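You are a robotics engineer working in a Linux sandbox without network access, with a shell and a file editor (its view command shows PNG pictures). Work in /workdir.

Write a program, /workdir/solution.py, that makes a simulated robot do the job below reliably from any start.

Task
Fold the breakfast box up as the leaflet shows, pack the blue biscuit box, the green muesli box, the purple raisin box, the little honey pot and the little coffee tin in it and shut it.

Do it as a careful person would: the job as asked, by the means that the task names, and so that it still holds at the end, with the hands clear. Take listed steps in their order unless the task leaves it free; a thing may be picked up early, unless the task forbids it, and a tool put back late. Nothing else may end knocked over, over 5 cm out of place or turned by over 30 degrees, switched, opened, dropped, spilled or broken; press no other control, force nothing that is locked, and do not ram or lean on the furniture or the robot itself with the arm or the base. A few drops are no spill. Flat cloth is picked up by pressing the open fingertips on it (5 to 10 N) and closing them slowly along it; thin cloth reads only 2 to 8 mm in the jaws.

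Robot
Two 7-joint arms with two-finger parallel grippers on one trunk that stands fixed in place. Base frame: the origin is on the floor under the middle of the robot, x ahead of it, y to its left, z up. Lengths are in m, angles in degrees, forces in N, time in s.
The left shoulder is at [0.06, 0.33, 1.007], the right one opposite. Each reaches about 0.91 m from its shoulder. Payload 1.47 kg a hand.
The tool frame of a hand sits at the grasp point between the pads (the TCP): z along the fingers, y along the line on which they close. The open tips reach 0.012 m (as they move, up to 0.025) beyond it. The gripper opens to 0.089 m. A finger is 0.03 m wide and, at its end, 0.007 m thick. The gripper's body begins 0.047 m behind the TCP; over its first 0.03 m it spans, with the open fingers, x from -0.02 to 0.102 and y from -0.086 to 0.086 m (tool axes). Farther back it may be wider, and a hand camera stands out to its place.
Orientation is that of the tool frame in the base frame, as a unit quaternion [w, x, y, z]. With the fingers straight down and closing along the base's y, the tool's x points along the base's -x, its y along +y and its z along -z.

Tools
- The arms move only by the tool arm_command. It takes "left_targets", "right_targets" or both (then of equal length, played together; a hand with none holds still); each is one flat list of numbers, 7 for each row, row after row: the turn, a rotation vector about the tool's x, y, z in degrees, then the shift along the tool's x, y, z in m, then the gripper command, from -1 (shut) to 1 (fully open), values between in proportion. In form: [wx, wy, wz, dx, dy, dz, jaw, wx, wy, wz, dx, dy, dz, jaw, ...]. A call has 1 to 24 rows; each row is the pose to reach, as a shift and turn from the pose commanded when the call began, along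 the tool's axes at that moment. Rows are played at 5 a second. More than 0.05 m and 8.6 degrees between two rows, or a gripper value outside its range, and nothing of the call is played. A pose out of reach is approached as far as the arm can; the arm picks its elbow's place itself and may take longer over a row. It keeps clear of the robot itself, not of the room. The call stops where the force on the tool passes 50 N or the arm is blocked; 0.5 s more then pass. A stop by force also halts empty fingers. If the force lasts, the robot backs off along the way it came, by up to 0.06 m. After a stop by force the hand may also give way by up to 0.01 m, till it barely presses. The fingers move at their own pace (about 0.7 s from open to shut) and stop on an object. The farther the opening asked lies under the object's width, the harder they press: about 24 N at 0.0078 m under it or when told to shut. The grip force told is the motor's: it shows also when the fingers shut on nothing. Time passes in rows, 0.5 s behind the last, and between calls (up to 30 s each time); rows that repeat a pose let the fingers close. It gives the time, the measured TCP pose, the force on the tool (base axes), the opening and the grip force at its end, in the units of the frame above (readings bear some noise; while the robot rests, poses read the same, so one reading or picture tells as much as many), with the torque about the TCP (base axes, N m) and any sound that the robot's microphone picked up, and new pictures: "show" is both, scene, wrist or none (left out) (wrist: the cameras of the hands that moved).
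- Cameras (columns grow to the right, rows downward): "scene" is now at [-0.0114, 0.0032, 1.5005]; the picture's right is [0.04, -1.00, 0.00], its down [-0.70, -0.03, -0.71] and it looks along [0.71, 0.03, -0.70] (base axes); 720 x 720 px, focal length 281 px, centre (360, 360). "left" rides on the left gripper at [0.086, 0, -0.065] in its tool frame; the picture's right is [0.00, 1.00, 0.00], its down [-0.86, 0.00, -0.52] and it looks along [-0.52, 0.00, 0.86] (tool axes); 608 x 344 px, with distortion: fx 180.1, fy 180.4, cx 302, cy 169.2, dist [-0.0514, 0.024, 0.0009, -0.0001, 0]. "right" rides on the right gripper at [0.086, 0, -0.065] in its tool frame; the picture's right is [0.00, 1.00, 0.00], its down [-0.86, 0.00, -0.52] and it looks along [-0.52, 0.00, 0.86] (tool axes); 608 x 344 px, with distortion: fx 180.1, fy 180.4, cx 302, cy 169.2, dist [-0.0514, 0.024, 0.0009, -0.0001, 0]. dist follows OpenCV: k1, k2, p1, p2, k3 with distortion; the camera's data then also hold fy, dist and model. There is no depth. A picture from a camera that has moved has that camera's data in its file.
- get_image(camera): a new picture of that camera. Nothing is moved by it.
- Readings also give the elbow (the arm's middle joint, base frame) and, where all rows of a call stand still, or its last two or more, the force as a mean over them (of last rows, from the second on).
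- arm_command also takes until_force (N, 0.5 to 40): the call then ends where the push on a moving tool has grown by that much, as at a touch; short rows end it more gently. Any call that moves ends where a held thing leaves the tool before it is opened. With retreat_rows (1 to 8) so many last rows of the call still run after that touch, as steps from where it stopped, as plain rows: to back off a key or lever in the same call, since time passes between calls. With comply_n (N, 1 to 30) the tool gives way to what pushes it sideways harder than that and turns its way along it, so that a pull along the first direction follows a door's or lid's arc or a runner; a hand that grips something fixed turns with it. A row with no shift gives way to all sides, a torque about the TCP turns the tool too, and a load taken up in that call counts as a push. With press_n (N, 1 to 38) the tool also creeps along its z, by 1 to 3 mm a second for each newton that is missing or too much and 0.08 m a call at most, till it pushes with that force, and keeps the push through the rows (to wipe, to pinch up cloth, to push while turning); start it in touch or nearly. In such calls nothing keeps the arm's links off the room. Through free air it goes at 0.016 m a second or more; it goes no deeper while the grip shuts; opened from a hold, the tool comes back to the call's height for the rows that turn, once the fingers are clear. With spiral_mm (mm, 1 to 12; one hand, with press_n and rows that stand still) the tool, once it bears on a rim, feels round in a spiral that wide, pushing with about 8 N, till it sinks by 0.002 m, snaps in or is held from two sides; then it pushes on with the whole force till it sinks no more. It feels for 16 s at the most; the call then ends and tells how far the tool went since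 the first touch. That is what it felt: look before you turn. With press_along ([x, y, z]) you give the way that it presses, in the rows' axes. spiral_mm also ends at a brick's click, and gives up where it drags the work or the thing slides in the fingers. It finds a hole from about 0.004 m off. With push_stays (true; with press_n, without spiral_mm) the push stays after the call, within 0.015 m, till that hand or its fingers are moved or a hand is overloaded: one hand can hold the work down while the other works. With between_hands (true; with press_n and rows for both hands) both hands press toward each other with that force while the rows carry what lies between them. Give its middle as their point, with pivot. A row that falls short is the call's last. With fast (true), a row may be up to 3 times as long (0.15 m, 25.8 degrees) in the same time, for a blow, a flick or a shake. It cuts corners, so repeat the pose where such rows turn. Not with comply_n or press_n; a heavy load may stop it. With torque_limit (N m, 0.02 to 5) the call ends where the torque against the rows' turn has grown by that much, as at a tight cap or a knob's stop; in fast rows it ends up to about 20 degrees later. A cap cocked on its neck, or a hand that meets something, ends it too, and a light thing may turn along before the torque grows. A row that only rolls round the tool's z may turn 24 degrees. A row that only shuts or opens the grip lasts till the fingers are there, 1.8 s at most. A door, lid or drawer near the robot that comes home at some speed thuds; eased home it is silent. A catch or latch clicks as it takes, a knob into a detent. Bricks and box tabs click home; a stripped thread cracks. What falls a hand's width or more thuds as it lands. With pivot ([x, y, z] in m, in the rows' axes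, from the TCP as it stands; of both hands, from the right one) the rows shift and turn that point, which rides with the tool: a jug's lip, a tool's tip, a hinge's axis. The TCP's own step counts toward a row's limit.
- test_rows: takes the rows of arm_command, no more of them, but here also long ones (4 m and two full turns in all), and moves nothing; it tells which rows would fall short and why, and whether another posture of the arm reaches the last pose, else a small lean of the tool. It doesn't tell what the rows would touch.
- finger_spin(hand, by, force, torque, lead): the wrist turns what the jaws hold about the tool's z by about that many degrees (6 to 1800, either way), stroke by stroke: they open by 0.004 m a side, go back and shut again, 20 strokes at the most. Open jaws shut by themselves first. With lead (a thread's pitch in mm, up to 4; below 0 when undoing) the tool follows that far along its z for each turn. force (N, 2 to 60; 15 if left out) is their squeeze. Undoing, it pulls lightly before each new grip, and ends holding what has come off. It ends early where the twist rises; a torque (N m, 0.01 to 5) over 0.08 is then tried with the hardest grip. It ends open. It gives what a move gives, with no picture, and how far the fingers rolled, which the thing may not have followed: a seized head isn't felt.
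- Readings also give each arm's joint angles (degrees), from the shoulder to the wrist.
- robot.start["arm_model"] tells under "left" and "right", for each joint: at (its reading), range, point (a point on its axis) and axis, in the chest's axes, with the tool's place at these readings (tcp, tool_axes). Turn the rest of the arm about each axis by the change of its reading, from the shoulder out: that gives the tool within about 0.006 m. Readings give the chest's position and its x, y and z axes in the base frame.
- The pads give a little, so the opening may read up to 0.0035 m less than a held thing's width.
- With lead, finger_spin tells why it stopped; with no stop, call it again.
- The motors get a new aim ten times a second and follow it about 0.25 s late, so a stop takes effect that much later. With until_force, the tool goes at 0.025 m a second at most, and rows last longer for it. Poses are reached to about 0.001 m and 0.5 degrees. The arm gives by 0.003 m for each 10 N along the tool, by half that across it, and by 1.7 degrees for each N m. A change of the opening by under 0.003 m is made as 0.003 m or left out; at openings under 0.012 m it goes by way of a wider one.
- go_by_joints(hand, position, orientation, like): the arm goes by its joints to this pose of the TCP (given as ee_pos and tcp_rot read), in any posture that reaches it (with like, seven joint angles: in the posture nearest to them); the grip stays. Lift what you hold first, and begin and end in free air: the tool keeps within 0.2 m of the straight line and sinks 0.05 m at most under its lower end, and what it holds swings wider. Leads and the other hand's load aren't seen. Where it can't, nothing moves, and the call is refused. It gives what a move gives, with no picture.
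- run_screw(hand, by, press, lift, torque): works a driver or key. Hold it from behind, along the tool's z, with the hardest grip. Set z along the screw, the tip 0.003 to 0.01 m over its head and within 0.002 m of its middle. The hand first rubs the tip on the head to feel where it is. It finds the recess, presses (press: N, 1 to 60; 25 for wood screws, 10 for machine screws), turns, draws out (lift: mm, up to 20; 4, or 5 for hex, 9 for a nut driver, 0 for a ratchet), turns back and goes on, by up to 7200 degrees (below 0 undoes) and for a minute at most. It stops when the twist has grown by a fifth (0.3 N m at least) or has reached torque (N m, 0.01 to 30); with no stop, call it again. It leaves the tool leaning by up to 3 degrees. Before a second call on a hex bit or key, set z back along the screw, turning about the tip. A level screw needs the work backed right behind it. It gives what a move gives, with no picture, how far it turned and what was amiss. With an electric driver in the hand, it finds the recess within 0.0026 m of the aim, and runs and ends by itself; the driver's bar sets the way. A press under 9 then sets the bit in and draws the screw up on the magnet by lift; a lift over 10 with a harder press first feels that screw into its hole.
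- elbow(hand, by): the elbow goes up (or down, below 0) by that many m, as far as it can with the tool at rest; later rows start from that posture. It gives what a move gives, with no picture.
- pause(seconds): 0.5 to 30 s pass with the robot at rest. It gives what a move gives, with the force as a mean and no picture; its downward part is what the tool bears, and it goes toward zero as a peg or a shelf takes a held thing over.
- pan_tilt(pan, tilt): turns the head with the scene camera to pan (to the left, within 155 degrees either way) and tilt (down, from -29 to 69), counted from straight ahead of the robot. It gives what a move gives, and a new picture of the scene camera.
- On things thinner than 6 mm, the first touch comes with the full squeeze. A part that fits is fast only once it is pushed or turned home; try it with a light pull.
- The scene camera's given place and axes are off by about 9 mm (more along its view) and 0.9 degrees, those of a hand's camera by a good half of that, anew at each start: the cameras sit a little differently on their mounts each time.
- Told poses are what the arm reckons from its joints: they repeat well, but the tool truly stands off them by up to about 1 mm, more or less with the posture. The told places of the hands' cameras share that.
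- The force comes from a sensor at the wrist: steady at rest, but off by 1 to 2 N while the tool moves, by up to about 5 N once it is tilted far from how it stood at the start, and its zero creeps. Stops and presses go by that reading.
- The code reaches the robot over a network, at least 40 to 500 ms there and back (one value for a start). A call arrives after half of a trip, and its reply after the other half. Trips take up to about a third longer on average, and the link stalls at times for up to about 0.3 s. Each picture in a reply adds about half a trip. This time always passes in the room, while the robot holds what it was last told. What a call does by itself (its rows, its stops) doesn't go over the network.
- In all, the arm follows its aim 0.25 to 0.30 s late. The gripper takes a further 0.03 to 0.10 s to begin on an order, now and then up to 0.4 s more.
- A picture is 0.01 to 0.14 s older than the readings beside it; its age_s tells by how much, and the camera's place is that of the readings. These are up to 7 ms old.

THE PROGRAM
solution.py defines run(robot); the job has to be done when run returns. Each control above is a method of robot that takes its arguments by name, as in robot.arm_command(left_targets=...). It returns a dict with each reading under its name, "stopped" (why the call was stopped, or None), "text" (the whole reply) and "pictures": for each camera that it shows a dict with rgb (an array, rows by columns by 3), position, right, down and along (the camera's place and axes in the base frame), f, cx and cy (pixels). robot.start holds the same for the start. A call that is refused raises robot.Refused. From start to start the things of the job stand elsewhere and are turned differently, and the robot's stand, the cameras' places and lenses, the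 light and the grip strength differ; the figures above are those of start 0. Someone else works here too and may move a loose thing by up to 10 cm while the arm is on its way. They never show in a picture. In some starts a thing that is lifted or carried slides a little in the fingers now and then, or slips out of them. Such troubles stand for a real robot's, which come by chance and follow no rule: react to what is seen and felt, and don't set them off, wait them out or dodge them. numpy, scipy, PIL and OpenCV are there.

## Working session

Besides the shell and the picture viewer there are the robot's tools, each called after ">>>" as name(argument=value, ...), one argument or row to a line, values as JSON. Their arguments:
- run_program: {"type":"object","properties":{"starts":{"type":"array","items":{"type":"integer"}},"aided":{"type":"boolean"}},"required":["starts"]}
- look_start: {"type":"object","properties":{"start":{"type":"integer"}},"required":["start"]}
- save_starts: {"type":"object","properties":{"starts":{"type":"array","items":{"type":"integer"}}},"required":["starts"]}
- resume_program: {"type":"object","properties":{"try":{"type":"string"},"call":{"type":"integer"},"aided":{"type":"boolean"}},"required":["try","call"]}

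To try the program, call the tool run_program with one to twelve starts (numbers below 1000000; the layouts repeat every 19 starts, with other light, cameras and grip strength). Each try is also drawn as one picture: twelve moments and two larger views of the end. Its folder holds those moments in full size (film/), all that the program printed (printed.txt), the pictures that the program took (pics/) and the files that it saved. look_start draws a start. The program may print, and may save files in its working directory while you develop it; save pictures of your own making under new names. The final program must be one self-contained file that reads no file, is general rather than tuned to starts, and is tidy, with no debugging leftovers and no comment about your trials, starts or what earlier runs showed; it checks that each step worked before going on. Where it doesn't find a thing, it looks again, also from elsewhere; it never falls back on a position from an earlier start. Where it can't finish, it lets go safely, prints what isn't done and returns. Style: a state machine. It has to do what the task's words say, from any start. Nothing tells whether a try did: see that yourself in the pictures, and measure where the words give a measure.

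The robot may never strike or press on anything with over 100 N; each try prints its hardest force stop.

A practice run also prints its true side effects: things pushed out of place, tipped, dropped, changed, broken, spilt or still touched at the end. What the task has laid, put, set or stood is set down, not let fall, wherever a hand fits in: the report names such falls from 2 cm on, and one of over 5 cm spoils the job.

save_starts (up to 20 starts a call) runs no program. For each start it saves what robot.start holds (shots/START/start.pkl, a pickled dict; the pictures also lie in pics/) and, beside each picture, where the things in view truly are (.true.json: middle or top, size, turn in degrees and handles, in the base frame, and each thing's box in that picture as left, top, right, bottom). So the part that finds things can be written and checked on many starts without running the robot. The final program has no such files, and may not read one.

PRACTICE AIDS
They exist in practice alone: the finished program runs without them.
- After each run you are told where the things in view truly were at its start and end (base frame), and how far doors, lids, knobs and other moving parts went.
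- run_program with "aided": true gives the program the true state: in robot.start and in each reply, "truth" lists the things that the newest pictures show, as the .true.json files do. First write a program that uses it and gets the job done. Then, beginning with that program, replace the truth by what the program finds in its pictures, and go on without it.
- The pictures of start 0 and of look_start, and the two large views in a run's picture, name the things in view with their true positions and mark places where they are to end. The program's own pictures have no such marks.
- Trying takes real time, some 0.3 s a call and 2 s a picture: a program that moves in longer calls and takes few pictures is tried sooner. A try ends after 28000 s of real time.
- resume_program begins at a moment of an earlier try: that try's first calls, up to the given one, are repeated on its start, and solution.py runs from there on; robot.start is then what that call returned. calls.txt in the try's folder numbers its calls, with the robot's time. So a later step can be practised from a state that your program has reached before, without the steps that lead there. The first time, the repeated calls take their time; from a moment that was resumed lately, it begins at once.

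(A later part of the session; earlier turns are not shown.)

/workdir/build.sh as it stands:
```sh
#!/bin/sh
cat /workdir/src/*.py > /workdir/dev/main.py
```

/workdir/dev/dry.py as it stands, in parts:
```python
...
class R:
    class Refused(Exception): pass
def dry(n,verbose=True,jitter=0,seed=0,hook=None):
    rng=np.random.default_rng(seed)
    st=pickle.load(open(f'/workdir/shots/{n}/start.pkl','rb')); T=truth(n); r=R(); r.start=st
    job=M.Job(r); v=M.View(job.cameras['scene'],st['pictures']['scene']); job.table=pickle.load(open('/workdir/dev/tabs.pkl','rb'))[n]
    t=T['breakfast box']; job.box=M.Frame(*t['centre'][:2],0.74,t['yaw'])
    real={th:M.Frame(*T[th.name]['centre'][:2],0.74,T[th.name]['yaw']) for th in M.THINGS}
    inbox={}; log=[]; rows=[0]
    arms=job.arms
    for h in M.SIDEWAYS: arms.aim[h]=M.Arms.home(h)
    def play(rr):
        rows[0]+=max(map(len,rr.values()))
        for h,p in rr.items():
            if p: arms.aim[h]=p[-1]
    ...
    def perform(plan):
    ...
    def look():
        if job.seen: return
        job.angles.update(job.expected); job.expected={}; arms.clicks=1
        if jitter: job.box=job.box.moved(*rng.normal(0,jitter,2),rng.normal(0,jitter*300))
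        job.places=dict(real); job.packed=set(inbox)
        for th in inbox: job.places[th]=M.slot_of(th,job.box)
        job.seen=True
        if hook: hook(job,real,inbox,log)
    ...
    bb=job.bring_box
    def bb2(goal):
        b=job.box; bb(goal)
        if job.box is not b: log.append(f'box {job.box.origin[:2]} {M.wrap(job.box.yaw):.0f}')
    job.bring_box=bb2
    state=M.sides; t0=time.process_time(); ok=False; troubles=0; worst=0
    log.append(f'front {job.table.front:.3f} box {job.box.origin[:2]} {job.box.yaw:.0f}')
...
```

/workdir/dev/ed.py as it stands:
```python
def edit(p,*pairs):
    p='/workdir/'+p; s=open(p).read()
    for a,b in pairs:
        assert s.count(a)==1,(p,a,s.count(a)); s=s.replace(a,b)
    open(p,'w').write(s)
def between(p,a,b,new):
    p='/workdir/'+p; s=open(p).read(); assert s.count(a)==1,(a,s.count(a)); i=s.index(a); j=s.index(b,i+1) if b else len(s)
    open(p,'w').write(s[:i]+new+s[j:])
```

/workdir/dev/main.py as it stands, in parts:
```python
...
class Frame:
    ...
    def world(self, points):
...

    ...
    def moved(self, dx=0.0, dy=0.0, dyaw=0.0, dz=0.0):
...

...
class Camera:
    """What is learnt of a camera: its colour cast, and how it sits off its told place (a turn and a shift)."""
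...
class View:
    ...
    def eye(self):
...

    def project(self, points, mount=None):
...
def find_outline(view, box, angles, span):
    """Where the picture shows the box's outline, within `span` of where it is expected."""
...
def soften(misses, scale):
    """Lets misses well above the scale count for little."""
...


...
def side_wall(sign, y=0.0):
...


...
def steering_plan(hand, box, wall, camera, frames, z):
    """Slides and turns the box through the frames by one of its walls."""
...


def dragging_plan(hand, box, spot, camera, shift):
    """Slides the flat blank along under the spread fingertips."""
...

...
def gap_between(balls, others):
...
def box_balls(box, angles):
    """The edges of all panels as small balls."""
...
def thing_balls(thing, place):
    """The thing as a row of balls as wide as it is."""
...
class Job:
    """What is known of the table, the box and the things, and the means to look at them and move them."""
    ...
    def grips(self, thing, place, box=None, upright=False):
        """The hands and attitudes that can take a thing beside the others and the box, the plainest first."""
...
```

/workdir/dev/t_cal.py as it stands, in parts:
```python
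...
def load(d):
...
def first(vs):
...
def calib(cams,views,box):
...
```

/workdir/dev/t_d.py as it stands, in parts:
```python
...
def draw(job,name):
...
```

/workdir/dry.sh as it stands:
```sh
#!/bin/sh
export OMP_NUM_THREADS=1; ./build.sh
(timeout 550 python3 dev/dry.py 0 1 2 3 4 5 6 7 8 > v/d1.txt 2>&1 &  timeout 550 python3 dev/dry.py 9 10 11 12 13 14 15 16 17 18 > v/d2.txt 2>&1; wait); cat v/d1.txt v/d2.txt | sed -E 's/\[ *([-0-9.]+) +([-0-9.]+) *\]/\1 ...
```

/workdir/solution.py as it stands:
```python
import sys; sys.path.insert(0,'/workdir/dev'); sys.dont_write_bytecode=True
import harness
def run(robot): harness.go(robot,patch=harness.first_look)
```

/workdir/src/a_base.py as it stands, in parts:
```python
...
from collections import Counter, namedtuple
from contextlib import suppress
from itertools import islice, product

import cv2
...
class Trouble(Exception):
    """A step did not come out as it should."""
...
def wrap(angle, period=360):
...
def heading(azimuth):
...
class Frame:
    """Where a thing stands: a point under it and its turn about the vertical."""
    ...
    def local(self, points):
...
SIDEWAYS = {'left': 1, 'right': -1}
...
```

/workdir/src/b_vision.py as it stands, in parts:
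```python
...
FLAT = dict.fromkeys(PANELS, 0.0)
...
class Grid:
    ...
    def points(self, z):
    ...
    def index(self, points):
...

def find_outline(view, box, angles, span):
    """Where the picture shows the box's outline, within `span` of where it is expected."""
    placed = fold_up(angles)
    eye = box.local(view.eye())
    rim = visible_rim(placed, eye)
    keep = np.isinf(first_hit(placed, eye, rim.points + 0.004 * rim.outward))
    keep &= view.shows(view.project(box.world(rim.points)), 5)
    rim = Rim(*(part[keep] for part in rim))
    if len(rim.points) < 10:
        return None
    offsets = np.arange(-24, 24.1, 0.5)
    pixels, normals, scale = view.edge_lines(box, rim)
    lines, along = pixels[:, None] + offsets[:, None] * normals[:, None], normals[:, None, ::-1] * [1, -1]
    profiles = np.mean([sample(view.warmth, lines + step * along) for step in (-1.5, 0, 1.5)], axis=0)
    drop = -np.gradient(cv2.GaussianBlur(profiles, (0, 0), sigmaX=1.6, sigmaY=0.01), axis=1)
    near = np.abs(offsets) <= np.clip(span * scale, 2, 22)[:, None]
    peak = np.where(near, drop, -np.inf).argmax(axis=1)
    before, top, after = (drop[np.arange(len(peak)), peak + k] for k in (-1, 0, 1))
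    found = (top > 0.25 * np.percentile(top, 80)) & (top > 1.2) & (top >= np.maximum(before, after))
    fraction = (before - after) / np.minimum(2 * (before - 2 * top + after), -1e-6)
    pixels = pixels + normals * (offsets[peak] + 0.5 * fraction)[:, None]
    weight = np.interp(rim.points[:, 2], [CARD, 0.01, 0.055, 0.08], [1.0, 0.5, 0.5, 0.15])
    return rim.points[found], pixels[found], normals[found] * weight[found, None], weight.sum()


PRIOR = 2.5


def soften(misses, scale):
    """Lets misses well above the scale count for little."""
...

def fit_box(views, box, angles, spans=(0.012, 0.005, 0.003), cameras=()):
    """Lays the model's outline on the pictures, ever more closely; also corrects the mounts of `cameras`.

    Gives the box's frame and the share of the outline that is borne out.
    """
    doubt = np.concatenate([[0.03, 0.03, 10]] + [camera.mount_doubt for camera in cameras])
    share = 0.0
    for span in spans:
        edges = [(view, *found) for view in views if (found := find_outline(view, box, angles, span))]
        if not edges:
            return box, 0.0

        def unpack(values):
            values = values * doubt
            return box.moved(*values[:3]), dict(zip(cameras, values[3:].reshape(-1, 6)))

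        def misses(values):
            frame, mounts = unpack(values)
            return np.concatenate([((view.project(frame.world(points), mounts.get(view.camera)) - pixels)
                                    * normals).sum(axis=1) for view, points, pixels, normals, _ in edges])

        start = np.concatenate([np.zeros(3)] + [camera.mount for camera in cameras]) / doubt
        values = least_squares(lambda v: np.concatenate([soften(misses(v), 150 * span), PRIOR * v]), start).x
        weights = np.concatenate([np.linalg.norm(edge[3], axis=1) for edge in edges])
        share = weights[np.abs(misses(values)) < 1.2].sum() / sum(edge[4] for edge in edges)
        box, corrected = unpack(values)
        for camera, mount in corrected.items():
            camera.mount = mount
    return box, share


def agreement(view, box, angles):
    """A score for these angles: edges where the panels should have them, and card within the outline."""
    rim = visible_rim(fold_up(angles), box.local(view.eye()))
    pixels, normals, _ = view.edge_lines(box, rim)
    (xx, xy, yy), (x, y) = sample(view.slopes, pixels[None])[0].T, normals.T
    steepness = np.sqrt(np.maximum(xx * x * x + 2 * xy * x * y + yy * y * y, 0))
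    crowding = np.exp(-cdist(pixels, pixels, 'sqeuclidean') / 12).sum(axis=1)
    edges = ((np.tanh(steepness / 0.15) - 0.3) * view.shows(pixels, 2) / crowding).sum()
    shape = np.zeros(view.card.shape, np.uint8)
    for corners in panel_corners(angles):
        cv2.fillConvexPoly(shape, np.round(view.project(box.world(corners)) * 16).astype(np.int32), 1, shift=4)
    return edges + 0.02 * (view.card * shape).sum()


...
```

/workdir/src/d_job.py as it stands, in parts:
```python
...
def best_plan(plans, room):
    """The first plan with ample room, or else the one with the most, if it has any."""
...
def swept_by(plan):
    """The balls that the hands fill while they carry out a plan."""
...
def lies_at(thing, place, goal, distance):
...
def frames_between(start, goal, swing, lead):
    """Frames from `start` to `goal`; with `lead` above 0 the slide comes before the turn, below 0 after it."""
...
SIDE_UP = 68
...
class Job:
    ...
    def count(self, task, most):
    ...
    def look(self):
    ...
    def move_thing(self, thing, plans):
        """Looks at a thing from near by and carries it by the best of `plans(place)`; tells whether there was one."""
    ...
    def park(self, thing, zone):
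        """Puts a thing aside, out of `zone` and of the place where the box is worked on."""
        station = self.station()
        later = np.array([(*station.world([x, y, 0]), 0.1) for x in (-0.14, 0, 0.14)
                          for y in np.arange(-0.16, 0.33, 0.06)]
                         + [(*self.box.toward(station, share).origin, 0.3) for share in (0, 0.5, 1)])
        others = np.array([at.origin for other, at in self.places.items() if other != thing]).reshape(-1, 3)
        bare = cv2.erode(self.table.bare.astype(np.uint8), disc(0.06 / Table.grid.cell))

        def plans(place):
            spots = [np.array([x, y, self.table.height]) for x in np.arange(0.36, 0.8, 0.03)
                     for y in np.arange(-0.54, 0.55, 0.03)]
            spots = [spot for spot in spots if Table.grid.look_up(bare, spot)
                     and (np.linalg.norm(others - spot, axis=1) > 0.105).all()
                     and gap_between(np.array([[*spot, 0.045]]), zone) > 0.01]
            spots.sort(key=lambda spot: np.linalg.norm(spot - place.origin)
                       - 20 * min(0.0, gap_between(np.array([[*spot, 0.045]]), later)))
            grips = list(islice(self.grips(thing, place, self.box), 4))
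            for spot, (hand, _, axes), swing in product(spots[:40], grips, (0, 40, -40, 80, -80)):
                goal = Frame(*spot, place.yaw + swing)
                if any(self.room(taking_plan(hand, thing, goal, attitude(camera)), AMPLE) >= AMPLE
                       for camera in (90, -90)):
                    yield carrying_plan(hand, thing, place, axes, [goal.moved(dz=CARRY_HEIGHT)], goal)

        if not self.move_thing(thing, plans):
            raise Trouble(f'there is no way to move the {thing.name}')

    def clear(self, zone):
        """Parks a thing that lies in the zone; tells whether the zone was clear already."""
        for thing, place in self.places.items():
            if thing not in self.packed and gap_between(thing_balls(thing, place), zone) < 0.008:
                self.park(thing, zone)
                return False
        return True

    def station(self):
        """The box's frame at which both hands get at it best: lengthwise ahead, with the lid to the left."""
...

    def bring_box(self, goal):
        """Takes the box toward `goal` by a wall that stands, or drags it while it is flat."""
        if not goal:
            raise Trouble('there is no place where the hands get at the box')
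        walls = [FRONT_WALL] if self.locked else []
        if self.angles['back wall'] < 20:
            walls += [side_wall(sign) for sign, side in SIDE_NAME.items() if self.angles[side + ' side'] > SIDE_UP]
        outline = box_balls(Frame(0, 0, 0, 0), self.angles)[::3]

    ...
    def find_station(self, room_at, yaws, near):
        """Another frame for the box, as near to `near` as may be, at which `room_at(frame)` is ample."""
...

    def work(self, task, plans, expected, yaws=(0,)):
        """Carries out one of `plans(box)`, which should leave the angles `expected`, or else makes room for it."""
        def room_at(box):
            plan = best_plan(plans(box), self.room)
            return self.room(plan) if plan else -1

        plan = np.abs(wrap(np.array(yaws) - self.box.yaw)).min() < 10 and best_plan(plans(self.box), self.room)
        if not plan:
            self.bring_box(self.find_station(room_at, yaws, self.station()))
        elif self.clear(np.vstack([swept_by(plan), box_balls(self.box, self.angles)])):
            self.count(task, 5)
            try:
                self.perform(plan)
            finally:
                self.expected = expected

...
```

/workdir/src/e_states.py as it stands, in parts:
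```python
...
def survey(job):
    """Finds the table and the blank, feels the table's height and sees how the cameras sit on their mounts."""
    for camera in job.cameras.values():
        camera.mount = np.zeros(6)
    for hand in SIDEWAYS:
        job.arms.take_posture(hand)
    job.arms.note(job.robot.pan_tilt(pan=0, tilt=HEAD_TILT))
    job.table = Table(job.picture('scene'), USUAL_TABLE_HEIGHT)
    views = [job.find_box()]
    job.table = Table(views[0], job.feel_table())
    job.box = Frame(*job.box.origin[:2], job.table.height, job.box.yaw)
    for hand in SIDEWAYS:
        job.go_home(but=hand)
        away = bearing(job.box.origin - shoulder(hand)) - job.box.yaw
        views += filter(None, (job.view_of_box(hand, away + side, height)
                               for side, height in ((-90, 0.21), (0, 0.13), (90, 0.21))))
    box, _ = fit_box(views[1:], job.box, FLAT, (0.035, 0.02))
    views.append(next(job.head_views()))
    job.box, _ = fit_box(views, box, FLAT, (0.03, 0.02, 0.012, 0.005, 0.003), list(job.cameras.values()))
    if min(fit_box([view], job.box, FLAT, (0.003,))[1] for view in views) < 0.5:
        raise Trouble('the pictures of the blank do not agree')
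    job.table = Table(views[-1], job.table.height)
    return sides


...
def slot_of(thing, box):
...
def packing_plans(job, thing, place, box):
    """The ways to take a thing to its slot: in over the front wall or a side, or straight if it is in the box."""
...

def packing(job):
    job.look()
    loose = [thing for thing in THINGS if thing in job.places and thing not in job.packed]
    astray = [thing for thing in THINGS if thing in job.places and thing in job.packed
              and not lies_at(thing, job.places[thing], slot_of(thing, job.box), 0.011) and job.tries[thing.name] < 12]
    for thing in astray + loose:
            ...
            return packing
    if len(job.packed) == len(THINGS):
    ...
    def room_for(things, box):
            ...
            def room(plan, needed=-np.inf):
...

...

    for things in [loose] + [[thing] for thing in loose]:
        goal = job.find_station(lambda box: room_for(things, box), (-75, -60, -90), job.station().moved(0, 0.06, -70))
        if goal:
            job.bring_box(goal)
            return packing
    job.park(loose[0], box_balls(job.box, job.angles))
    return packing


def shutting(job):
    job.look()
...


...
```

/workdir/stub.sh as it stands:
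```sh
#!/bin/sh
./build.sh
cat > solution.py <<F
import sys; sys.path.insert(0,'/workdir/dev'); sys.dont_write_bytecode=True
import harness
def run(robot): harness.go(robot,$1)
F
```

View /workdir/v/a.png

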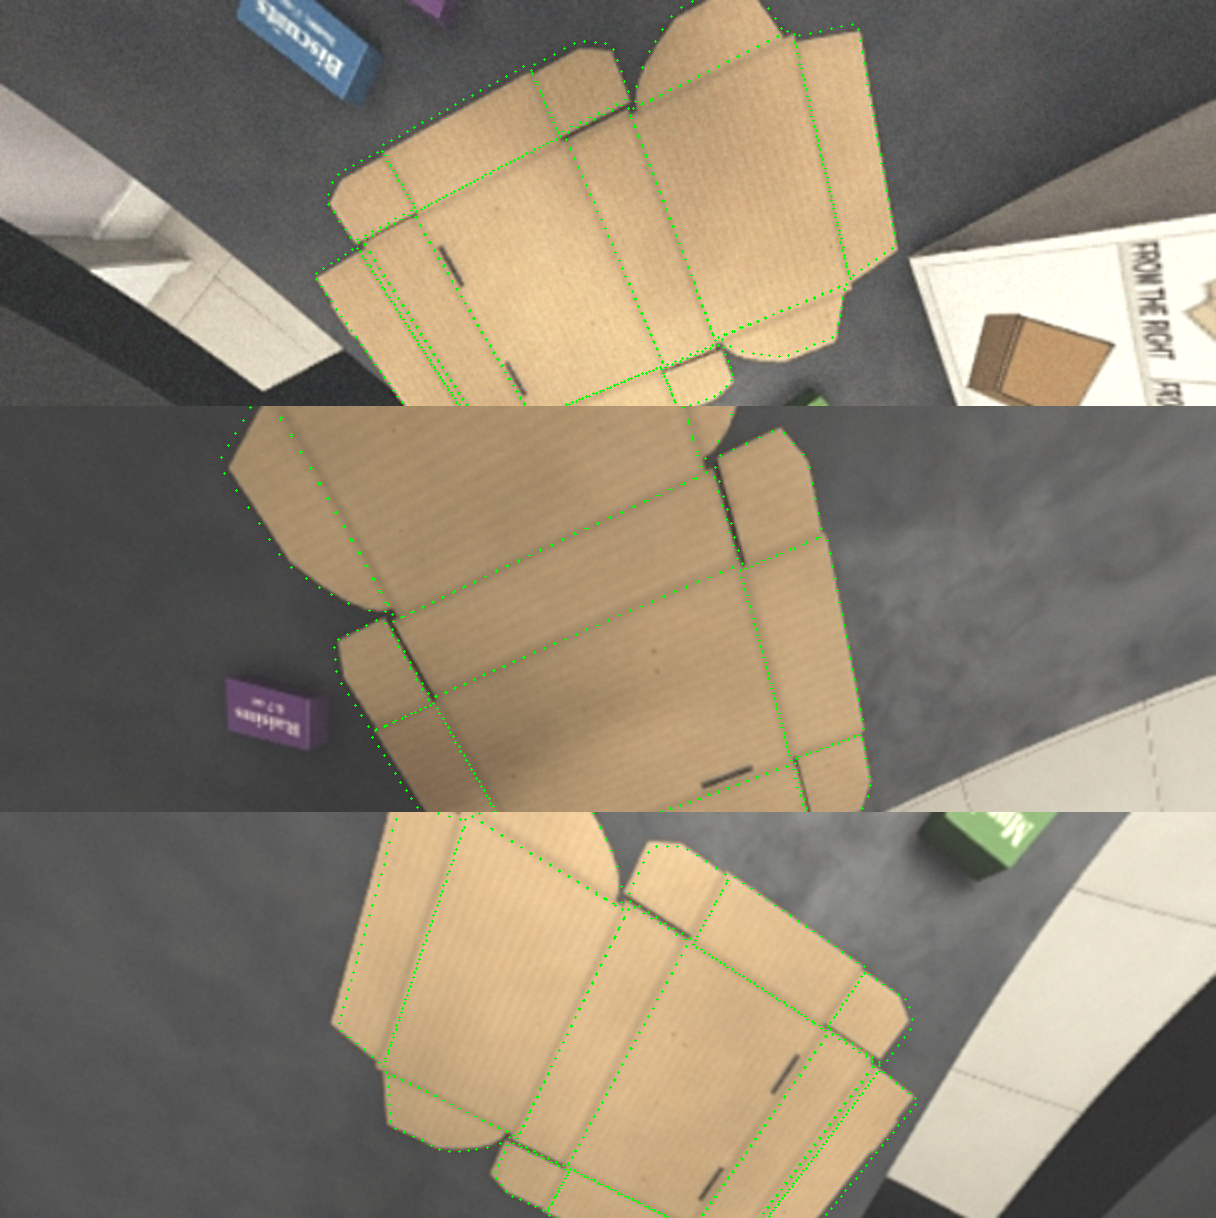

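```bash
cd /workdir; cat > dev/t_x.py <<'E'
import sys; sys.path.insert(0,'/workdir/dev'); sys.dont_write_bytecode=True
from t_cal import *
for d,k in (('036_start43',3),('036_start49',2),('036_start42',4)):
    cams,vs,tb,T=load('/workdir/runs/'+d); views=vs[1:]
    M.PRIOR=2.5
    mid,box=calib(cams,views,first(vs)); print(d)
    for v in views[1:-1]:
        c=M.Camera(v.camera.name); c.mount=v.camera.mount.copy(); old=v.camera; v.camera=c
        for span in (0.012,0.005,0.003):
            pts,px,nm,w=M.find_outline(v,box,M.FLAT,span)
            f=lambda m:np.r_[M.soften(((v.project(box.world(pts),m*c.mount_doubt)-px)*nm).sum(1),150*span),0.1*m]
            c.mount=M.least_squares(f,c.mount/c.mount_doubt).x*c.mount_doubt
        r=((v.project(box.world(pts))-px)*nm).sum(1)
        print(' ',c.name,np.r_[c.mount[:3],c.mount[3:]*1000],'eye shift',(v.eye()-v.position-v.axes@old.mount[3:])*1000,len(pts),round(w),np.percentile(np.abs(r),[50,90]).round(2)); v.camera=old
E
python3 dev/t_x.py; grep -h "view_of_box" runs/036_start49/log.txt | cut -c1-100
```

```text
036_start43
  left [ 0.4  0.2 -0.2 10.   1.7  3.7] eye shift [-2.2  5.5 -0. ] 138 140 [0.3 0.8]
  left [-0.7 -0.4 -0.7 10.4 -4.3  0.8] eye shift [-0.8 -6.9  0.7] 82 82 [0.2 0.8]
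  left [-0.1  0.1 -0.3  7.8 -5.4  1.5] eye shift [ 5.4  1.5 -0.3] 149 150 [0.2 0.8]
  right [ 0.1  0.3  0.2 -2.   0.3  2. ] eye shift [ 2.4  0.9 -0.3] 126 127 [0.2 0.6]
  right [-0.1 -0.1  0.1  1.1  0.2  1.9] eye shift [ 0.6 -0.3 -0.2] 93 94 [0.2 1.2]
  right [ 0.2 -0.2  0.2  1.3  2.9  2.4] eye shift [ 1.8 -1.7  0.2] 121 122 [0.2 0.7]
036_start49
  left [ 0.4  0.1  0.2 -3.8  0.8 -6.4] eye shift [1.1 0.5 2.1] 142 144 [0.2 0.8]
  left [ 0.1 -0.8 -0.2 -0.7 -0.5 -7.2] eye shift [-0.8 -2.3  2.5] 85 85 [0.2 0.7]
  left [ 0.6 -0.7 -0.1 -1.8 -0.6 -7.3] eye shift [ 1.5 -0.1  2.5] 143 144 [0.3 0.9]
  right [-0.5  0.9  0.3  5.6  3.7 -4.2] eye shift [ 2.3 -0.3  0.3] 133 133 [0.2 0.6]
  right [-0.3  0.9  0.2  5.8  5.5 -3.7] eye shift [-1.1  1.   0.4] 86 86 [0.2 0.7]
  right [ 0.1  0.8  0.3  6.8  8.2 -2.4] eye shift [ 1.5 -3.   0.1] 129 131 [0.2 0.6]
036_start42
  left [ 0.6 -0.3 -0.2 -3.   4.2 -9.2] eye shift [ 4.1  3.1 -0.1] 140 141 [0.2 0.7]
  left [ -0.4  -0.8  -0.5   1.1  -2.6 -11.4] eye shift [-0.3 -3.6 -0.3] 91 91 [0.1 0.8]
  left [ -0.4  -0.4  -0.1  -1.1  -2.6 -11.3] eye shift [ 1.9  1.1 -0.3] 145 145 [0.2 0.7]
  right [ 0.5  0.9  0.  -4.6 -0.5  7. ] eye shift [ 0.3  4.6 -0.4] 138 139 [0.2 0.7]
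  right [ -0.7   1.1   0.1 -10.5  -6.4   5.6] eye shift [-0.6  7.7 -1. ] 85 86 [0.1 0.9]
  right [-0.1 -0.  -0.3 -2.6 -7.   4.8] eye shift [-0.4  2.6 -0.5] 132 133 [0.2 0.7]
  9 view_of_box>travel l(-41,58,210) F(0,0,0) w89
 10 survey>view_of_box pic:left
 11 view_of_box>travel l(-17,-1,130) F(0,0,0) w89
 12 survey>view_of_box pic:left
 13 view_of_box>travel l(43,23,210) F(1,0,0) w89
 14 survey>view_of_box pic:left
 18 view_of_box>travel r(-21,-6,211) F(0,-1,0) w89
 19 view_of_box>travel r(-21,-6,211) F(0,0,0) w89 ELBOW 30  ## right hand out of reach, approached a
 20 survey>view_of_box pic:right
 21 view_of_box>travel r(30,5,130) F(0,-1,0) w89
 22 survey>view_of_box pic:right
 23 view_of_box>travel r(46,53,210) F(0,0,0) w89
 24 view_of_box>travel r(46,54,210) F(-1,0,0) w89 ELBOW 32  ## right hand out of reach, approached a
 25 survey>view_of_box pic:right
```

```bash
cd /workdir; python3 - <<'E'
import sys; sys.path.insert(0,'dev')
from ed import *
s=open('src/b_vision.py').read()
a=s.index("def fit_box("); b=s.index("def agreement(")
s=s[:a]+'''def fit_box(views, box, angles, spans=(0.012, 0.005, 0.003), cameras=()):
    """Lays the model's outline on the pictures, ever more closely; also corrects the mounts of `cameras`.

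    Each picture may see the box a little aside, as an arm does not stand quite where it is told to be.
    Gives the box's frame and the least share of the outline that a picture bears out.
    """
    doubt = np.concatenate([BOX_DOUBT] + [POSE_DOUBT] * len(views) + [camera.mount_doubt for camera in cameras])

    def unpack(values):
        shifts, mounts = np.split(values * doubt, [3 + 3 * len(views)])
        shift, *asides = shifts.reshape(-1, 3)
        return [box.moved(*(shift + aside)) for aside in asides], dict(zip(cameras, mounts.reshape(-1, 6)))

    def misses(values):
        frames, mounts = unpack(values)
        return [((view.project(frame.world(edge.points), mounts.get(view.camera)) - edge.pixels) * edge.normals).sum(1)
                for view, frame, edge in zip(views, frames, edges)]

    values = np.zeros(len(doubt))
    for span in spans:
        edges = [find_outline(view, frame, angles, span) for view, frame in zip(views, unpack(values)[0])]
        if not all(edges):
            return box, 0.0
        values = least_squares(lambda v: np.concatenate([soften(np.concatenate(misses(v)), 150 * span), PRIOR * v]),
                               values).x
        for camera, mount in unpack(values)[1].items():
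            camera.mount = mount
    shares = [np.linalg.norm(edge.normals[np.abs(miss) < 1.2], axis=1).sum() / edge.weight
              for edge, miss in zip(edges, misses(values))]
    return box.moved(*(values * doubt)[:3]), min(shares)


'''+s[b:]
open('src/b_vision.py','w').write(s)
edit('src/b_vision.py',("PRIOR = 2.5\n","PRIOR = 2.5\nBOX_DOUBT = (0.05, 0.05, 20)\nPOSE_DOUBT = (0.0015, 0.0015, 0.25)\n"),
("    return rim.points[found], pixels[found], normals[found] * weight[found, None], weight.sum()","    return Outline(rim.points[found], pixels[found], normals[found] * weight[found, None], weight.sum())"),
("def find_outline(","Outline = namedtuple('Outline', 'points pixels normals weight')\n\n\ndef find_outline("))
edit('src/e_states.py',("""    job.box, _ = fit_box(views, box, FLAT, (0.03, 0.02, 0.012, 0.005, 0.003), list(job.cameras.values()))
    if min(fit_box([view], job.box, FLAT, (0.003,))[1] for view in views) < 0.5:
""","""    job.box, share = fit_box(views, box, FLAT, (0.03, 0.02, 0.012, 0.005, 0.003), list(job.cameras.values()))
    if share < 0.5:
"""))
E
./build.sh; export OMP_NUM_THREADS=1; time (python3 dev/t_cal2.py 0.7 1.5 & python3 dev/t_cal2.py 2.5 4; wait)
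```

```text
2.5 rms [0.6 0.7 0.3] max [1.3 1.3 0.7] things [2.2 4.3 6.3] share 0.73 yaw [ 0.2  0.4 -0.4 -0.1  0.1  0.3  0.1 -0.   0.7  0.4  0.3 -0.3 -0.1  0.  -0.4 -0.2  0.6 -0.2 -0.2]
0.7 rms [0.6 0.7 0.3] max [1.3 1.3 0.8] things [2.2 4.1 4.5] share 0.83 yaw [ 0.1  0.4 -0.4 -0.1  0.   0.3  0.1 -0.   0.8  0.4  0.4 -0.3 -0.1  0.  -0.4 -0.2  0.6 -0.2 -0.2]
1.5 rms [0.6 0.7 0.3] max [1.3 1.3 0.8] things [2.2 4.1 4.5] share 0.78 yaw [ 0.1  0.4 -0.4 -0.1  0.   0.3  0.1 -0.   0.8  0.4  0.3 -0.3 -0.1  0.  -0.4 -0.2  0.6 -0.2 -0.2]
4.0 rms [0.6 0.8 0.3] max [1.4 1.4 0.7] things [2.2 4.3 6.3] share 0.53 yaw [ 0.2  0.3 -0.3 -0.1  0.1  0.3  0.2 -0.   0.7  0.4  0.4 -0.2 -0.2  0.  -0.4 -0.2  0.6 -0.2 -0.2]
real	2m29.906s
user	4m50.013s
sys	0m3.822s
```

```bash
cd /workdir; python3 - <<'E'
import sys; sys.path.insert(0,'dev')
from ed import *
edit('src/b_vision.py',("PRIOR = 2.5\n",""),("PRIOR * v","0.7 * v"))
E
./build.sh; cat > dev/t_x.py <<'E'
import sys; sys.path.insert(0,'/workdir/dev'); sys.dont_write_bytecode=True
import dry,t_d,main as M,numpy as np,cv2
bb=M.Job.bring_box; ims=[]
def b2(job,goal):
    print(job.box.origin[:2],round(job.box.yaw),'->',goal and (goal.origin[:2],goal.yaw),{k:v for k,v in job.angles.items() if v}); ims.append(t_d.draw(job,0))
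    if len(ims)>5: raise KeyError
    return bb(job,goal)
M.Job.bring_box=b2
dry.dry(13)
cv2.imwrite('/workdir/v/a.png',np.hstack([ims[2],ims[-1]]))
E
python3 dev/t_x.py | head -8 | cut -c1-200
```

```text
[ 0.633 -0.192] 2 -> (array([ 0.536, -0.13 ]), 2.0) {}
[ 0.582 -0.16 ] 2 -> (array([ 0.536, -0.13 ]), 2.0) {}
[ 0.582 -0.16 ] 2 -> (array([ 0.536, -0.13 ]), 2.0) {}
[ 0.536 -0.13 ] 2 -> (array([ 0.636, -0.1  ]), 0.0) {'right side': 81}
[ 0.591 -0.114] 1 -> (array([ 0.636, -0.1  ]), 0.0) {'right side': 81}
[ 0.591 -0.114] 0 -> (array([ 0.636, -0.1  ]), 2.6645352591003757e-15) {'right side': 81}
13 FAIL cpu 7/2 rows 318 front 0.431 box [ 0.633 -0.192] 2 | box [ 0.582 -0.16 ] 2 | park blue/l [0.546 0.18 ]->[0.69 0.39] | box [ 0.536 -0.13 ] 2 | box [ 0.591 -0.114] 1 | box [ 0.591 -0.114] 0 | Tr
  File "/workdir/dev/dry.py", line 63, in dry
```

View /workdir/v/a.png

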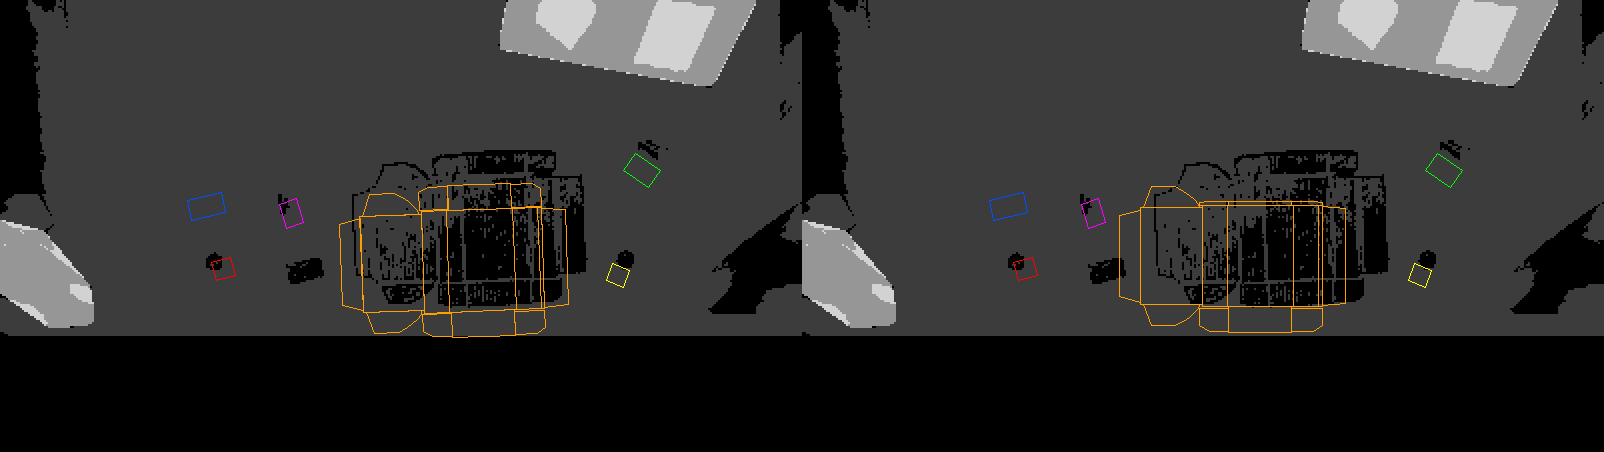

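```bash
cd /workdir; python3 - <<'E'
import sys; sys.path.insert(0,'dev')
from ed import *
s=open('src/d_job.py').read()
a=s.index("    def bring_box("); b=s.index("    def work(")
s=s[:a]+'''    def swept_by_box(self, frames):
        outline = box_balls(Frame(0, 0, 0, 0), self.angles)[::3]
        return np.vstack([np.column_stack([frame.world(outline[:, :3]), outline[:, 3]]) for frame in frames])

    def leg(self, start, goal):
        """A plan that steers the box from `start` to `goal` by a wall that stands, and the frames on the way.

        A blank that is still flat is dragged a part of the way.
        """
        walls = [FRONT_WALL] if self.locked else []
        if self.angles['back wall'] < 20:
            walls += [side_wall(sign) for sign, side in SIDE_NAME.items() if self.angles[side + ' side'] > SIDE_UP]

        def steerings():
            nearest = wrap(goal.yaw - start.yaw)
            needed = min(0.015, self.table.clearance(self.swept_by_box([start])) - 0.002)
            for swing, lead in product((nearest, nearest - 360 * np.sign(nearest)), (0, 1, -1)):
                frames = frames_between(start, goal, swing, lead)
                if abs(swing) < 240 and self.table.clearance(self.swept_by_box(frames[2:])) > needed:
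                    for wall, hand, camera in product(walls, SIDEWAYS, (1, -1)):
                        yield steering_plan(hand, start, wall, camera, frames, 0.028), frames

        def drags():
            shift = goal.origin - start.origin
            shift *= 0.06 / max(0.06, np.linalg.norm(shift))
            for y, hand, camera in product((0.0, 0.1, 0.18, -0.1), SIDEWAYS, (0, 90, 180, -90)):
                yield (dragging_plan(hand, start, (0.0, y), camera, shift),
                       [start.moved(*(shift * share)[:2]) for share in (0, 0.5, 1)])

        return best_plan(steerings() if walls else drags(), lambda leg, needed: self.room(leg[0], needed))

    def first_of_two_legs(self, goal):
        """A leg to a frame halfway round, from which another one leads to `goal`."""
        nearest = wrap(goal.yaw - self.box.yaw)
        for swing, spot in product((nearest, nearest - 360 * np.sign(nearest)), (goal, self.box, self.station())):
            halfway = Frame(*spot.origin, self.box.yaw + swing / 2)
            if abs(swing) > 20 and self.leg(halfway, goal) and (leg := self.leg(self.box, halfway)):
                return leg
        return None

    def bring_box(self, room_at, yaws, near):
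        """Takes the box toward another frame, near `near`, with ample `room_at(frame)`; tells whether there is one."""
        x, y, z = self.station().origin
        goals = [Frame(x + dx, y + dy, z, yaw) for dx in (0, 0.02, -0.02, 0.04, 0.06, 0.08)
                 for dy in (0, 0.03, -0.03, 0.06, -0.06, 0.1, 0.14, 0.18) for yaw in yaws]
        goals = [goal for goal in goals
                 if np.linalg.norm(goal.origin - self.box.origin) > 0.01 or abs(wrap(goal.yaw - self.box.yaw)) > 7]
        goals.sort(key=lambda goal: np.linalg.norm(goal.origin - near.origin) + 0.001 * abs(wrap(goal.yaw - near.yaw)))

        @cache
        def margin(goal):
            clearance = self.table.clearance(box_balls(goal, self.angles)) - 0.01
            return (min(clearance, room_at(goal)) if clearance > 0 else clearance) - 0.004

        for leg_to in (lambda goal: self.leg(self.box, goal), self.first_of_two_legs):
            goal = best_plan(goals, lambda goal, needed: margin(goal) if margin(goal) < needed or leg_to(goal) else -1)
            if goal:
                plan, frames = leg_to(goal)
                if self.clear(np.vstack([self.swept_by_box(frames), swept_by(plan)])):
                    self.count('moving of the box', 25)
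                    self.box = frames[-1]
                    self.perform(plan)
                return True
        return False

'''+s[b:]
open('src/d_job.py','w').write(s)
edit('src/d_job.py',("""            self.bring_box(self.find_station(room_at, yaws, self.station()))
""","""            if not self.bring_box(room_at, yaws, self.station()):
                raise Trouble('there is no place where the hands get at the box')
"""))
edit('src/a_base.py',("from contextlib import suppress\n","from contextlib import suppress\nfrom functools import cache\n"))
edit('src/e_states.py',("""        goal = job.find_station(lambda box: room_for(things, box), (-75, -60, -90), job.station().moved(0, 0.06, -70))
        if goal:
            job.bring_box(goal)
            return packing
""","""        if job.bring_box(lambda box: room_for(things, box), (-75, -60, -90), job.station().moved(0, 0.06, -70)):
            return packing
"""))
edit('dev/dry.py',("    def bb2(goal):\n        b=job.box; bb(goal)\n","    def bb2(*a):\n        b=job.box; r=bb(*a)\n"),("{M.wrap(job.box.yaw):.0f}')\n    job.bring_box","{M.wrap(job.box.yaw):.0f}')\n        return r\n    job.bring_box"),
("def dry(n,verbose=True,jitter=0,seed=0,hook=None):","def dry(n,verbose=True,jitter=0,seed=0,hook=None,front=0,moved=0):"),
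("    t=T['breakfast box']; job.box","    job.table.front+=front\n    t=T['breakfast box']; job.box"),
("        job.places=dict(real);","""        if moved and rng.random()<moved and len(inbox)<5:
            th=[t for t in M.THINGS if t not in inbox][rng.integers(5-len(inbox))]
            for _ in range(20):
                a=rng.uniform(0,360); p=real[th].moved(*(rng.uniform(0.03,0.1)*M.heading(a))[:2],rng.uniform(-30,30))
                if p.origin[0]>job.table.front+0.04 and abs(p.origin[1])<0.56 and p.origin[0]<0.86 and job.table.clearance(M.thing_balls(th,p))>0.03 and all(np.linalg.norm(p.origin-q.origin)>0.07 for t,q in real.items() if t!=th and t not in inbox) and M.gap_between(M.thing_balls(th,p),M.box_balls(job.box,job.angles))>0.01 and not (np.abs(job.box.local(p.origin)[:2]-[0,0.05])<(0.16,0.24)).all():
                    real[th]=p; log.append(f'(moved {th.colour} {p.origin[:2]})'); break
        job.places=dict(real);"""))
E
cat > dev/dry2.py <<'E'
import sys; sys.path.insert(0,'/workdir/dev'); sys.dont_write_bytecode=True
import dry,numpy as np
for seed in map(int,sys.argv[1:]):
    for n in range(19): dry.dry(n,False,0.002,seed*100+n,front=np.random.default_rng(seed*100+n).uniform(-0.012,0.012),moved=0.06)
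E
./dry.sh | cut -c1-60; cat v/d2.txt | grep "^13"; export OMP_NUM_THREADS=1; (timeout 400 python3 dev/dry2.py 1 2 3 > v/d1.txt & timeout 400 python3 dev/dry2.py 4 5 6 > v/d2.txt; wait); cat v/d1.txt v/d2.txt | sed -E 's/\[ *([-0-9.]+) +([-0-9.]+) *\]/\1,\2/g; s/0\././g; s/ \| / /g; s/ #(ears|front_wall|back_wall|done)//g; s/pack //g' | cut -c1-700
```

```text
0 OK cpu 2/0 rows 2234 front .427 box .688,-.184 69 park blu
1 OK cpu 4/3 rows 2171 front .394 box .54,-.076 -108 park bl
2 OK cpu 2/0 rows 2275 front .435 box .577,. -63 park green/
3 OK cpu 10/8 rows 2199 front .394 box .554,.089 -115 park b
4 OK cpu 1/0 rows 2074 front .394 box .588,-.153 -101 park b
5 OK cpu 3/2 rows 2203 front .348 box .504,-.097 -108 park b
6 OK cpu 1/0 rows 2203 front .444 box .58,-.097 -84 park blu
7 OK cpu 6/5 rows 2148 front .394 box .59,.08 -86 park green
8 OK cpu 1/0 rows 2047 front .398 box .571,-.028 -63 park gr
9 OK cpu 2/1 rows 2014 front .336 box .5,-.082 -84 box .49,-
10 OK cpu 3/2 rows 2255 front .415 box .601,-.032 -82 park b
11 OK cpu 2/0 rows 2251 front .431 box .586,.031 -98 park pu
12 OK cpu 2/0 rows 2079 front .381 box .563,-.067 -105 park 
13 OK cpu 5/2 rows 2347 front .431 box .633,-.192 2 box .582
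14 OK cpu 1/0 rows 2040 front .381 box .552,-.001 -119 park 
15 OK cpu 2/1 rows 2156 front .315 box .531,-.179 -106 park 
16 OK cpu 2/1 rows 1944 front .390 box .553,.071 -106 park g
17 OK cpu 1/0 rows 2125 front .327 box .591,-.033 -114 park 
18 OK cpu 3/1 rows 2205 front .319 box .6,-.204 153 park blu
13 OK cpu 5/2 rows 2347 front 0.431 box [ 0.633 -0.192] 2 | box [ 0.582 -0.16 ] 2 | park blue/l [0.546 0.18 ]->[0.69 0.39] | box [ 0.536 -0.13 ] 2 | box [ 0.576 -0.1  ] -60 | #ears | box [ 0.556 -0.1  ] 0 | box [ 0.536 -0.04 ] 0 | #front_wall | #lid_edges | box [ 0.616 -0.16 ] 0 | #back_wall | park purple/l [0.676 0.22 ]->[0.63 0.48] | #packing | pack gold/r | park green/r [ 0.762 -0.481]->[ 0.72 -0.51] | pack green/r | box [ 0.556 -0.04 ] -75 | pack blue/l | pack purple/l | pack red/l | #shutting | box [ 0.556 -0.1  ] 0 | #done
18 FAIL cpu 5/1 rows 1698 front .331 box .6,-.204 153 park blue/l .629,.071->.57,.36 park red/l .423,.042->.42,.36 box .53,-.1 0 (moved purple .734,-.) #lid_edges #packing gold/r red/l park green/r .719,-.528->.57,-.509 green/r TROUBLE packing: there is no way to move the purple raisin box TROUBLE packing: there is no way to move the purple raisin box TROUBLE packing: there is no way to move the purple raisin box TROUBLE packing: there is no way to move the purple raisin box
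```

```bash
cd /workdir; wc -l v/d1.txt v/d2.txt; cat > dev/t_x.py <<'E'
import sys; sys.path.insert(0,'/workdir/dev'); sys.dont_write_bytecode=True
import dry,t_d,main as M,numpy as np,cv2
for seed in range(1,7):
    J=[]; n=18
    if not dry.dry(n,False,0.002,seed*100+n,front=np.random.default_rng(seed*100+n).uniform(-0.012,0.012),moved=0.06,hook=lambda job,*a:J.append(job)):
        job=J[-1]; cv2.imwrite('/workdir/v/a.png',t_d.draw(job,0)); th=M.THINGS[2]; p=job.places[th]
        print(p.origin,p.yaw,[(h,c) for h,c,a in job.grips(th,p,job.box)],[(h,c) for h,c,a in job.grips(th,p)],[(h,c) for h,c,a in job.grips(th,p,upright=True)]); break
E
python3 dev/t_x.py | tail -1
```

```text
  1 v/d1.txt
  0 v/d2.txt
  1 total
[ 0.734 -0.     0.74 ] 68.24030649243679 [('right', 180), ('right', -90), ('right', 0), ('right', 180), ('right', -90), ('right', 0), ('left', -90), ('left', -90)] [('right', 180), ('right', 90), ('right', -90), ('right', 0), ('right', 180), ('right', 90), ('right', -90), ('right', 0), ('left', -90), ('left', -90)] []
```

View /workdir/v/a.png

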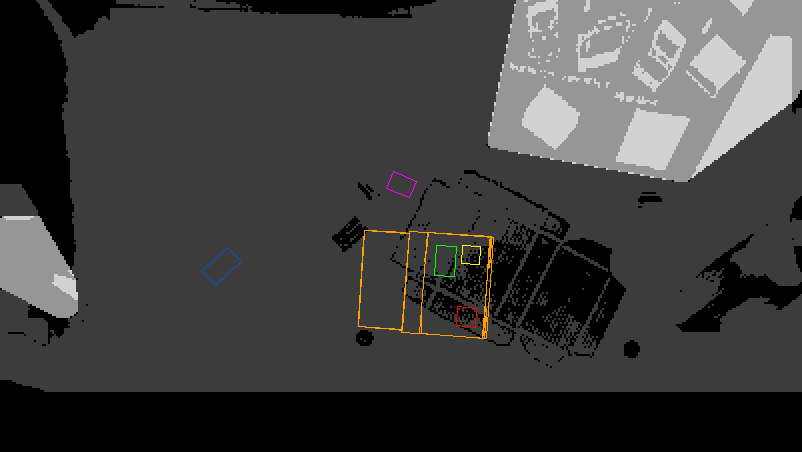

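```bash
cd /workdir; python3 - <<'E'
import sys; sys.path.insert(0,'dev')
from ed import *
edit('src/d_job.py',("""            grips = list(islice(self.grips(thing, place, self.box), 4))
            for spot, (hand, _, axes), swing in product(spots[:40], grips, (0, 40, -40, 80, -80)):
""","""            grips = [grip for _, of_hand in groupby(self.grips(thing, place, self.box), key=lambda grip: grip[0])
                     for grip in islice(of_hand, 4)]
            for spot, (hand, _, axes), swing in product(spots[:80], grips, (0, 40, -40, 80, -80)):
"""))
edit('src/a_base.py',("import islice, product","import groupby, islice, product"))
E
./build.sh; cat > dry2.sh <<'E'
#!/bin/sh
export OMP_NUM_THREADS=1; ./build.sh
(timeout 570 python3 dev/dry2.py $1 > v/d1.txt & timeout 570 python3 dev/dry2.py $2 > v/d2.txt; wait); cat v/d1.txt v/d2.txt | sed -E 's/\[ *([-0-9.]+) +([-0-9.]+) *\]/\1,\2/g; s/0\././g; s/ \| / /g; s/ #(ears|front_wall|back_wall|done)//g; s/pack //g' | cut -c1-700
E
chmod +x dry2.sh; echo "    print('seed',seed,'done',flush=True)" >> dev/dry2.py; sed -i 's/moved=0.06/moved=0.12/' dev/dry2.py; time ./dry2.sh "1 2 3 4 5" "6 7 8 9 10"
```

```text
seed 1 done
seed 2 done
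seed 3 done
seed 4 done
seed 5 done
seed 6 done
seed 7 done
2 FAIL cpu 10/0 rows 1482 front .447 box .577,. -63 park green/r .678,-.27->.72,-.42 (moved blue .533,.252) box .572,-.1 0 park blue/l .533,.252->.51,.39 box .552,. 0 #lid_edges (moved gold .772,-.055) box .632,-.16 0 #packing green/r TROUBLE packing: there is no way to move the little honey pot TROUBLE packing: there is no way to move the little honey pot TROUBLE packing: there is no way to move the little honey pot TROUBLE packing: there is no way to move the little honey pot
seed 8 done
seed 9 done
seed 10 done
real	5m47.389s
user	11m20.435s
sys	0m1.553s
```

```bash
cd /workdir; python3 - <<'E'
import sys; sys.path.insert(0,'dev')
from ed import *
edit('src/d_job.py',("""        if not self.move_thing(thing, plans):
            raise Trouble(f'there is no way to move the {thing.name}')
""","""        return self.move_thing(thing, plans)
"""),('''"""Puts a thing aside, out of `zone` and of the place where the box is worked on."""''','''"""Puts a thing aside, out of `zone` and of the place where the box is worked on; tells whether it can."""'''),
("""                self.park(thing, zone)
                return False
""","""                if not self.park(thing, zone):
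                    raise Trouble(f'there is no way to move the {thing.name}')
                return False
"""))
s=open('src/e_states.py').read()
a=s.index("def packing(job):"); b=s.index("def shutting(job):")
s=s[:a]+'''def room_to_pack(job, things, box):
    """The least margin for packing these things into the box at the frame `box`."""
    least = np.inf
    for thing in things:
        room = partial(job.room_to_carry, thing, box)
        plan = best_plan(packing_plans(job, thing, job.places[thing], box), room)
        if not plan:
            return -1
        least = min(least, room(plan))
    return least


def bring_together(job, loose):
    """Moves the box or a thing, so that a hand can take a thing into the box."""
    awkward = [thing for thing in loose if not any(job.grips(thing, job.places[thing], upright=True))]
    for things in [] if awkward else [loose] + [[thing] for thing in loose]:
        if job.bring_box(partial(room_to_pack, job, things), (-75, -60, -90), job.station().moved(0, 0.06, -70)):
            return
    thing = (awkward or loose)[0]
    balls = thing_balls(thing, job.places[thing])
    if not (job.park(thing, box_balls(job.box, job.angles)) or job.bring_box(
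            lambda box: gap_between(balls, box_balls(box, job.angles)) - 0.08, (0, -75), job.station())):
        raise Trouble(f'there is no way to take the {thing.name} to the box')


def packing(job):
    job.look()
    loose = [thing for thing in THINGS if thing in job.places and thing not in job.packed]
    astray = [thing for thing in THINGS if thing in job.places and thing in job.packed
              and not lies_at(thing, job.places[thing], slot_of(thing, job.box), 0.011) and job.tries[thing.name] < 12]
    for thing in astray + loose:
        if job.move_thing(thing, lambda place: packing_plans(job, thing, place, job.box)):
            return packing
    if len(job.packed) == len(THINGS):
        return shutting
    if not loose:
        raise Trouble('not to be seen: ' + ', '.join(thing.name for thing in THINGS if thing not in job.packed))
    bring_together(job, loose)
    return packing


'''+s[b:]
open('src/e_states.py','w').write(s)
edit('src/a_base.py',("import cache\n","import cache, partial\n"))
E
time ./dry2.sh "8 11" "12 13"; ./stub.sh ""
```

```text
seed 8 done
seed 11 done
seed 12 done
seed 13 done
real	2m27.173s
user	4m41.077s
sys	0m0.702s
```

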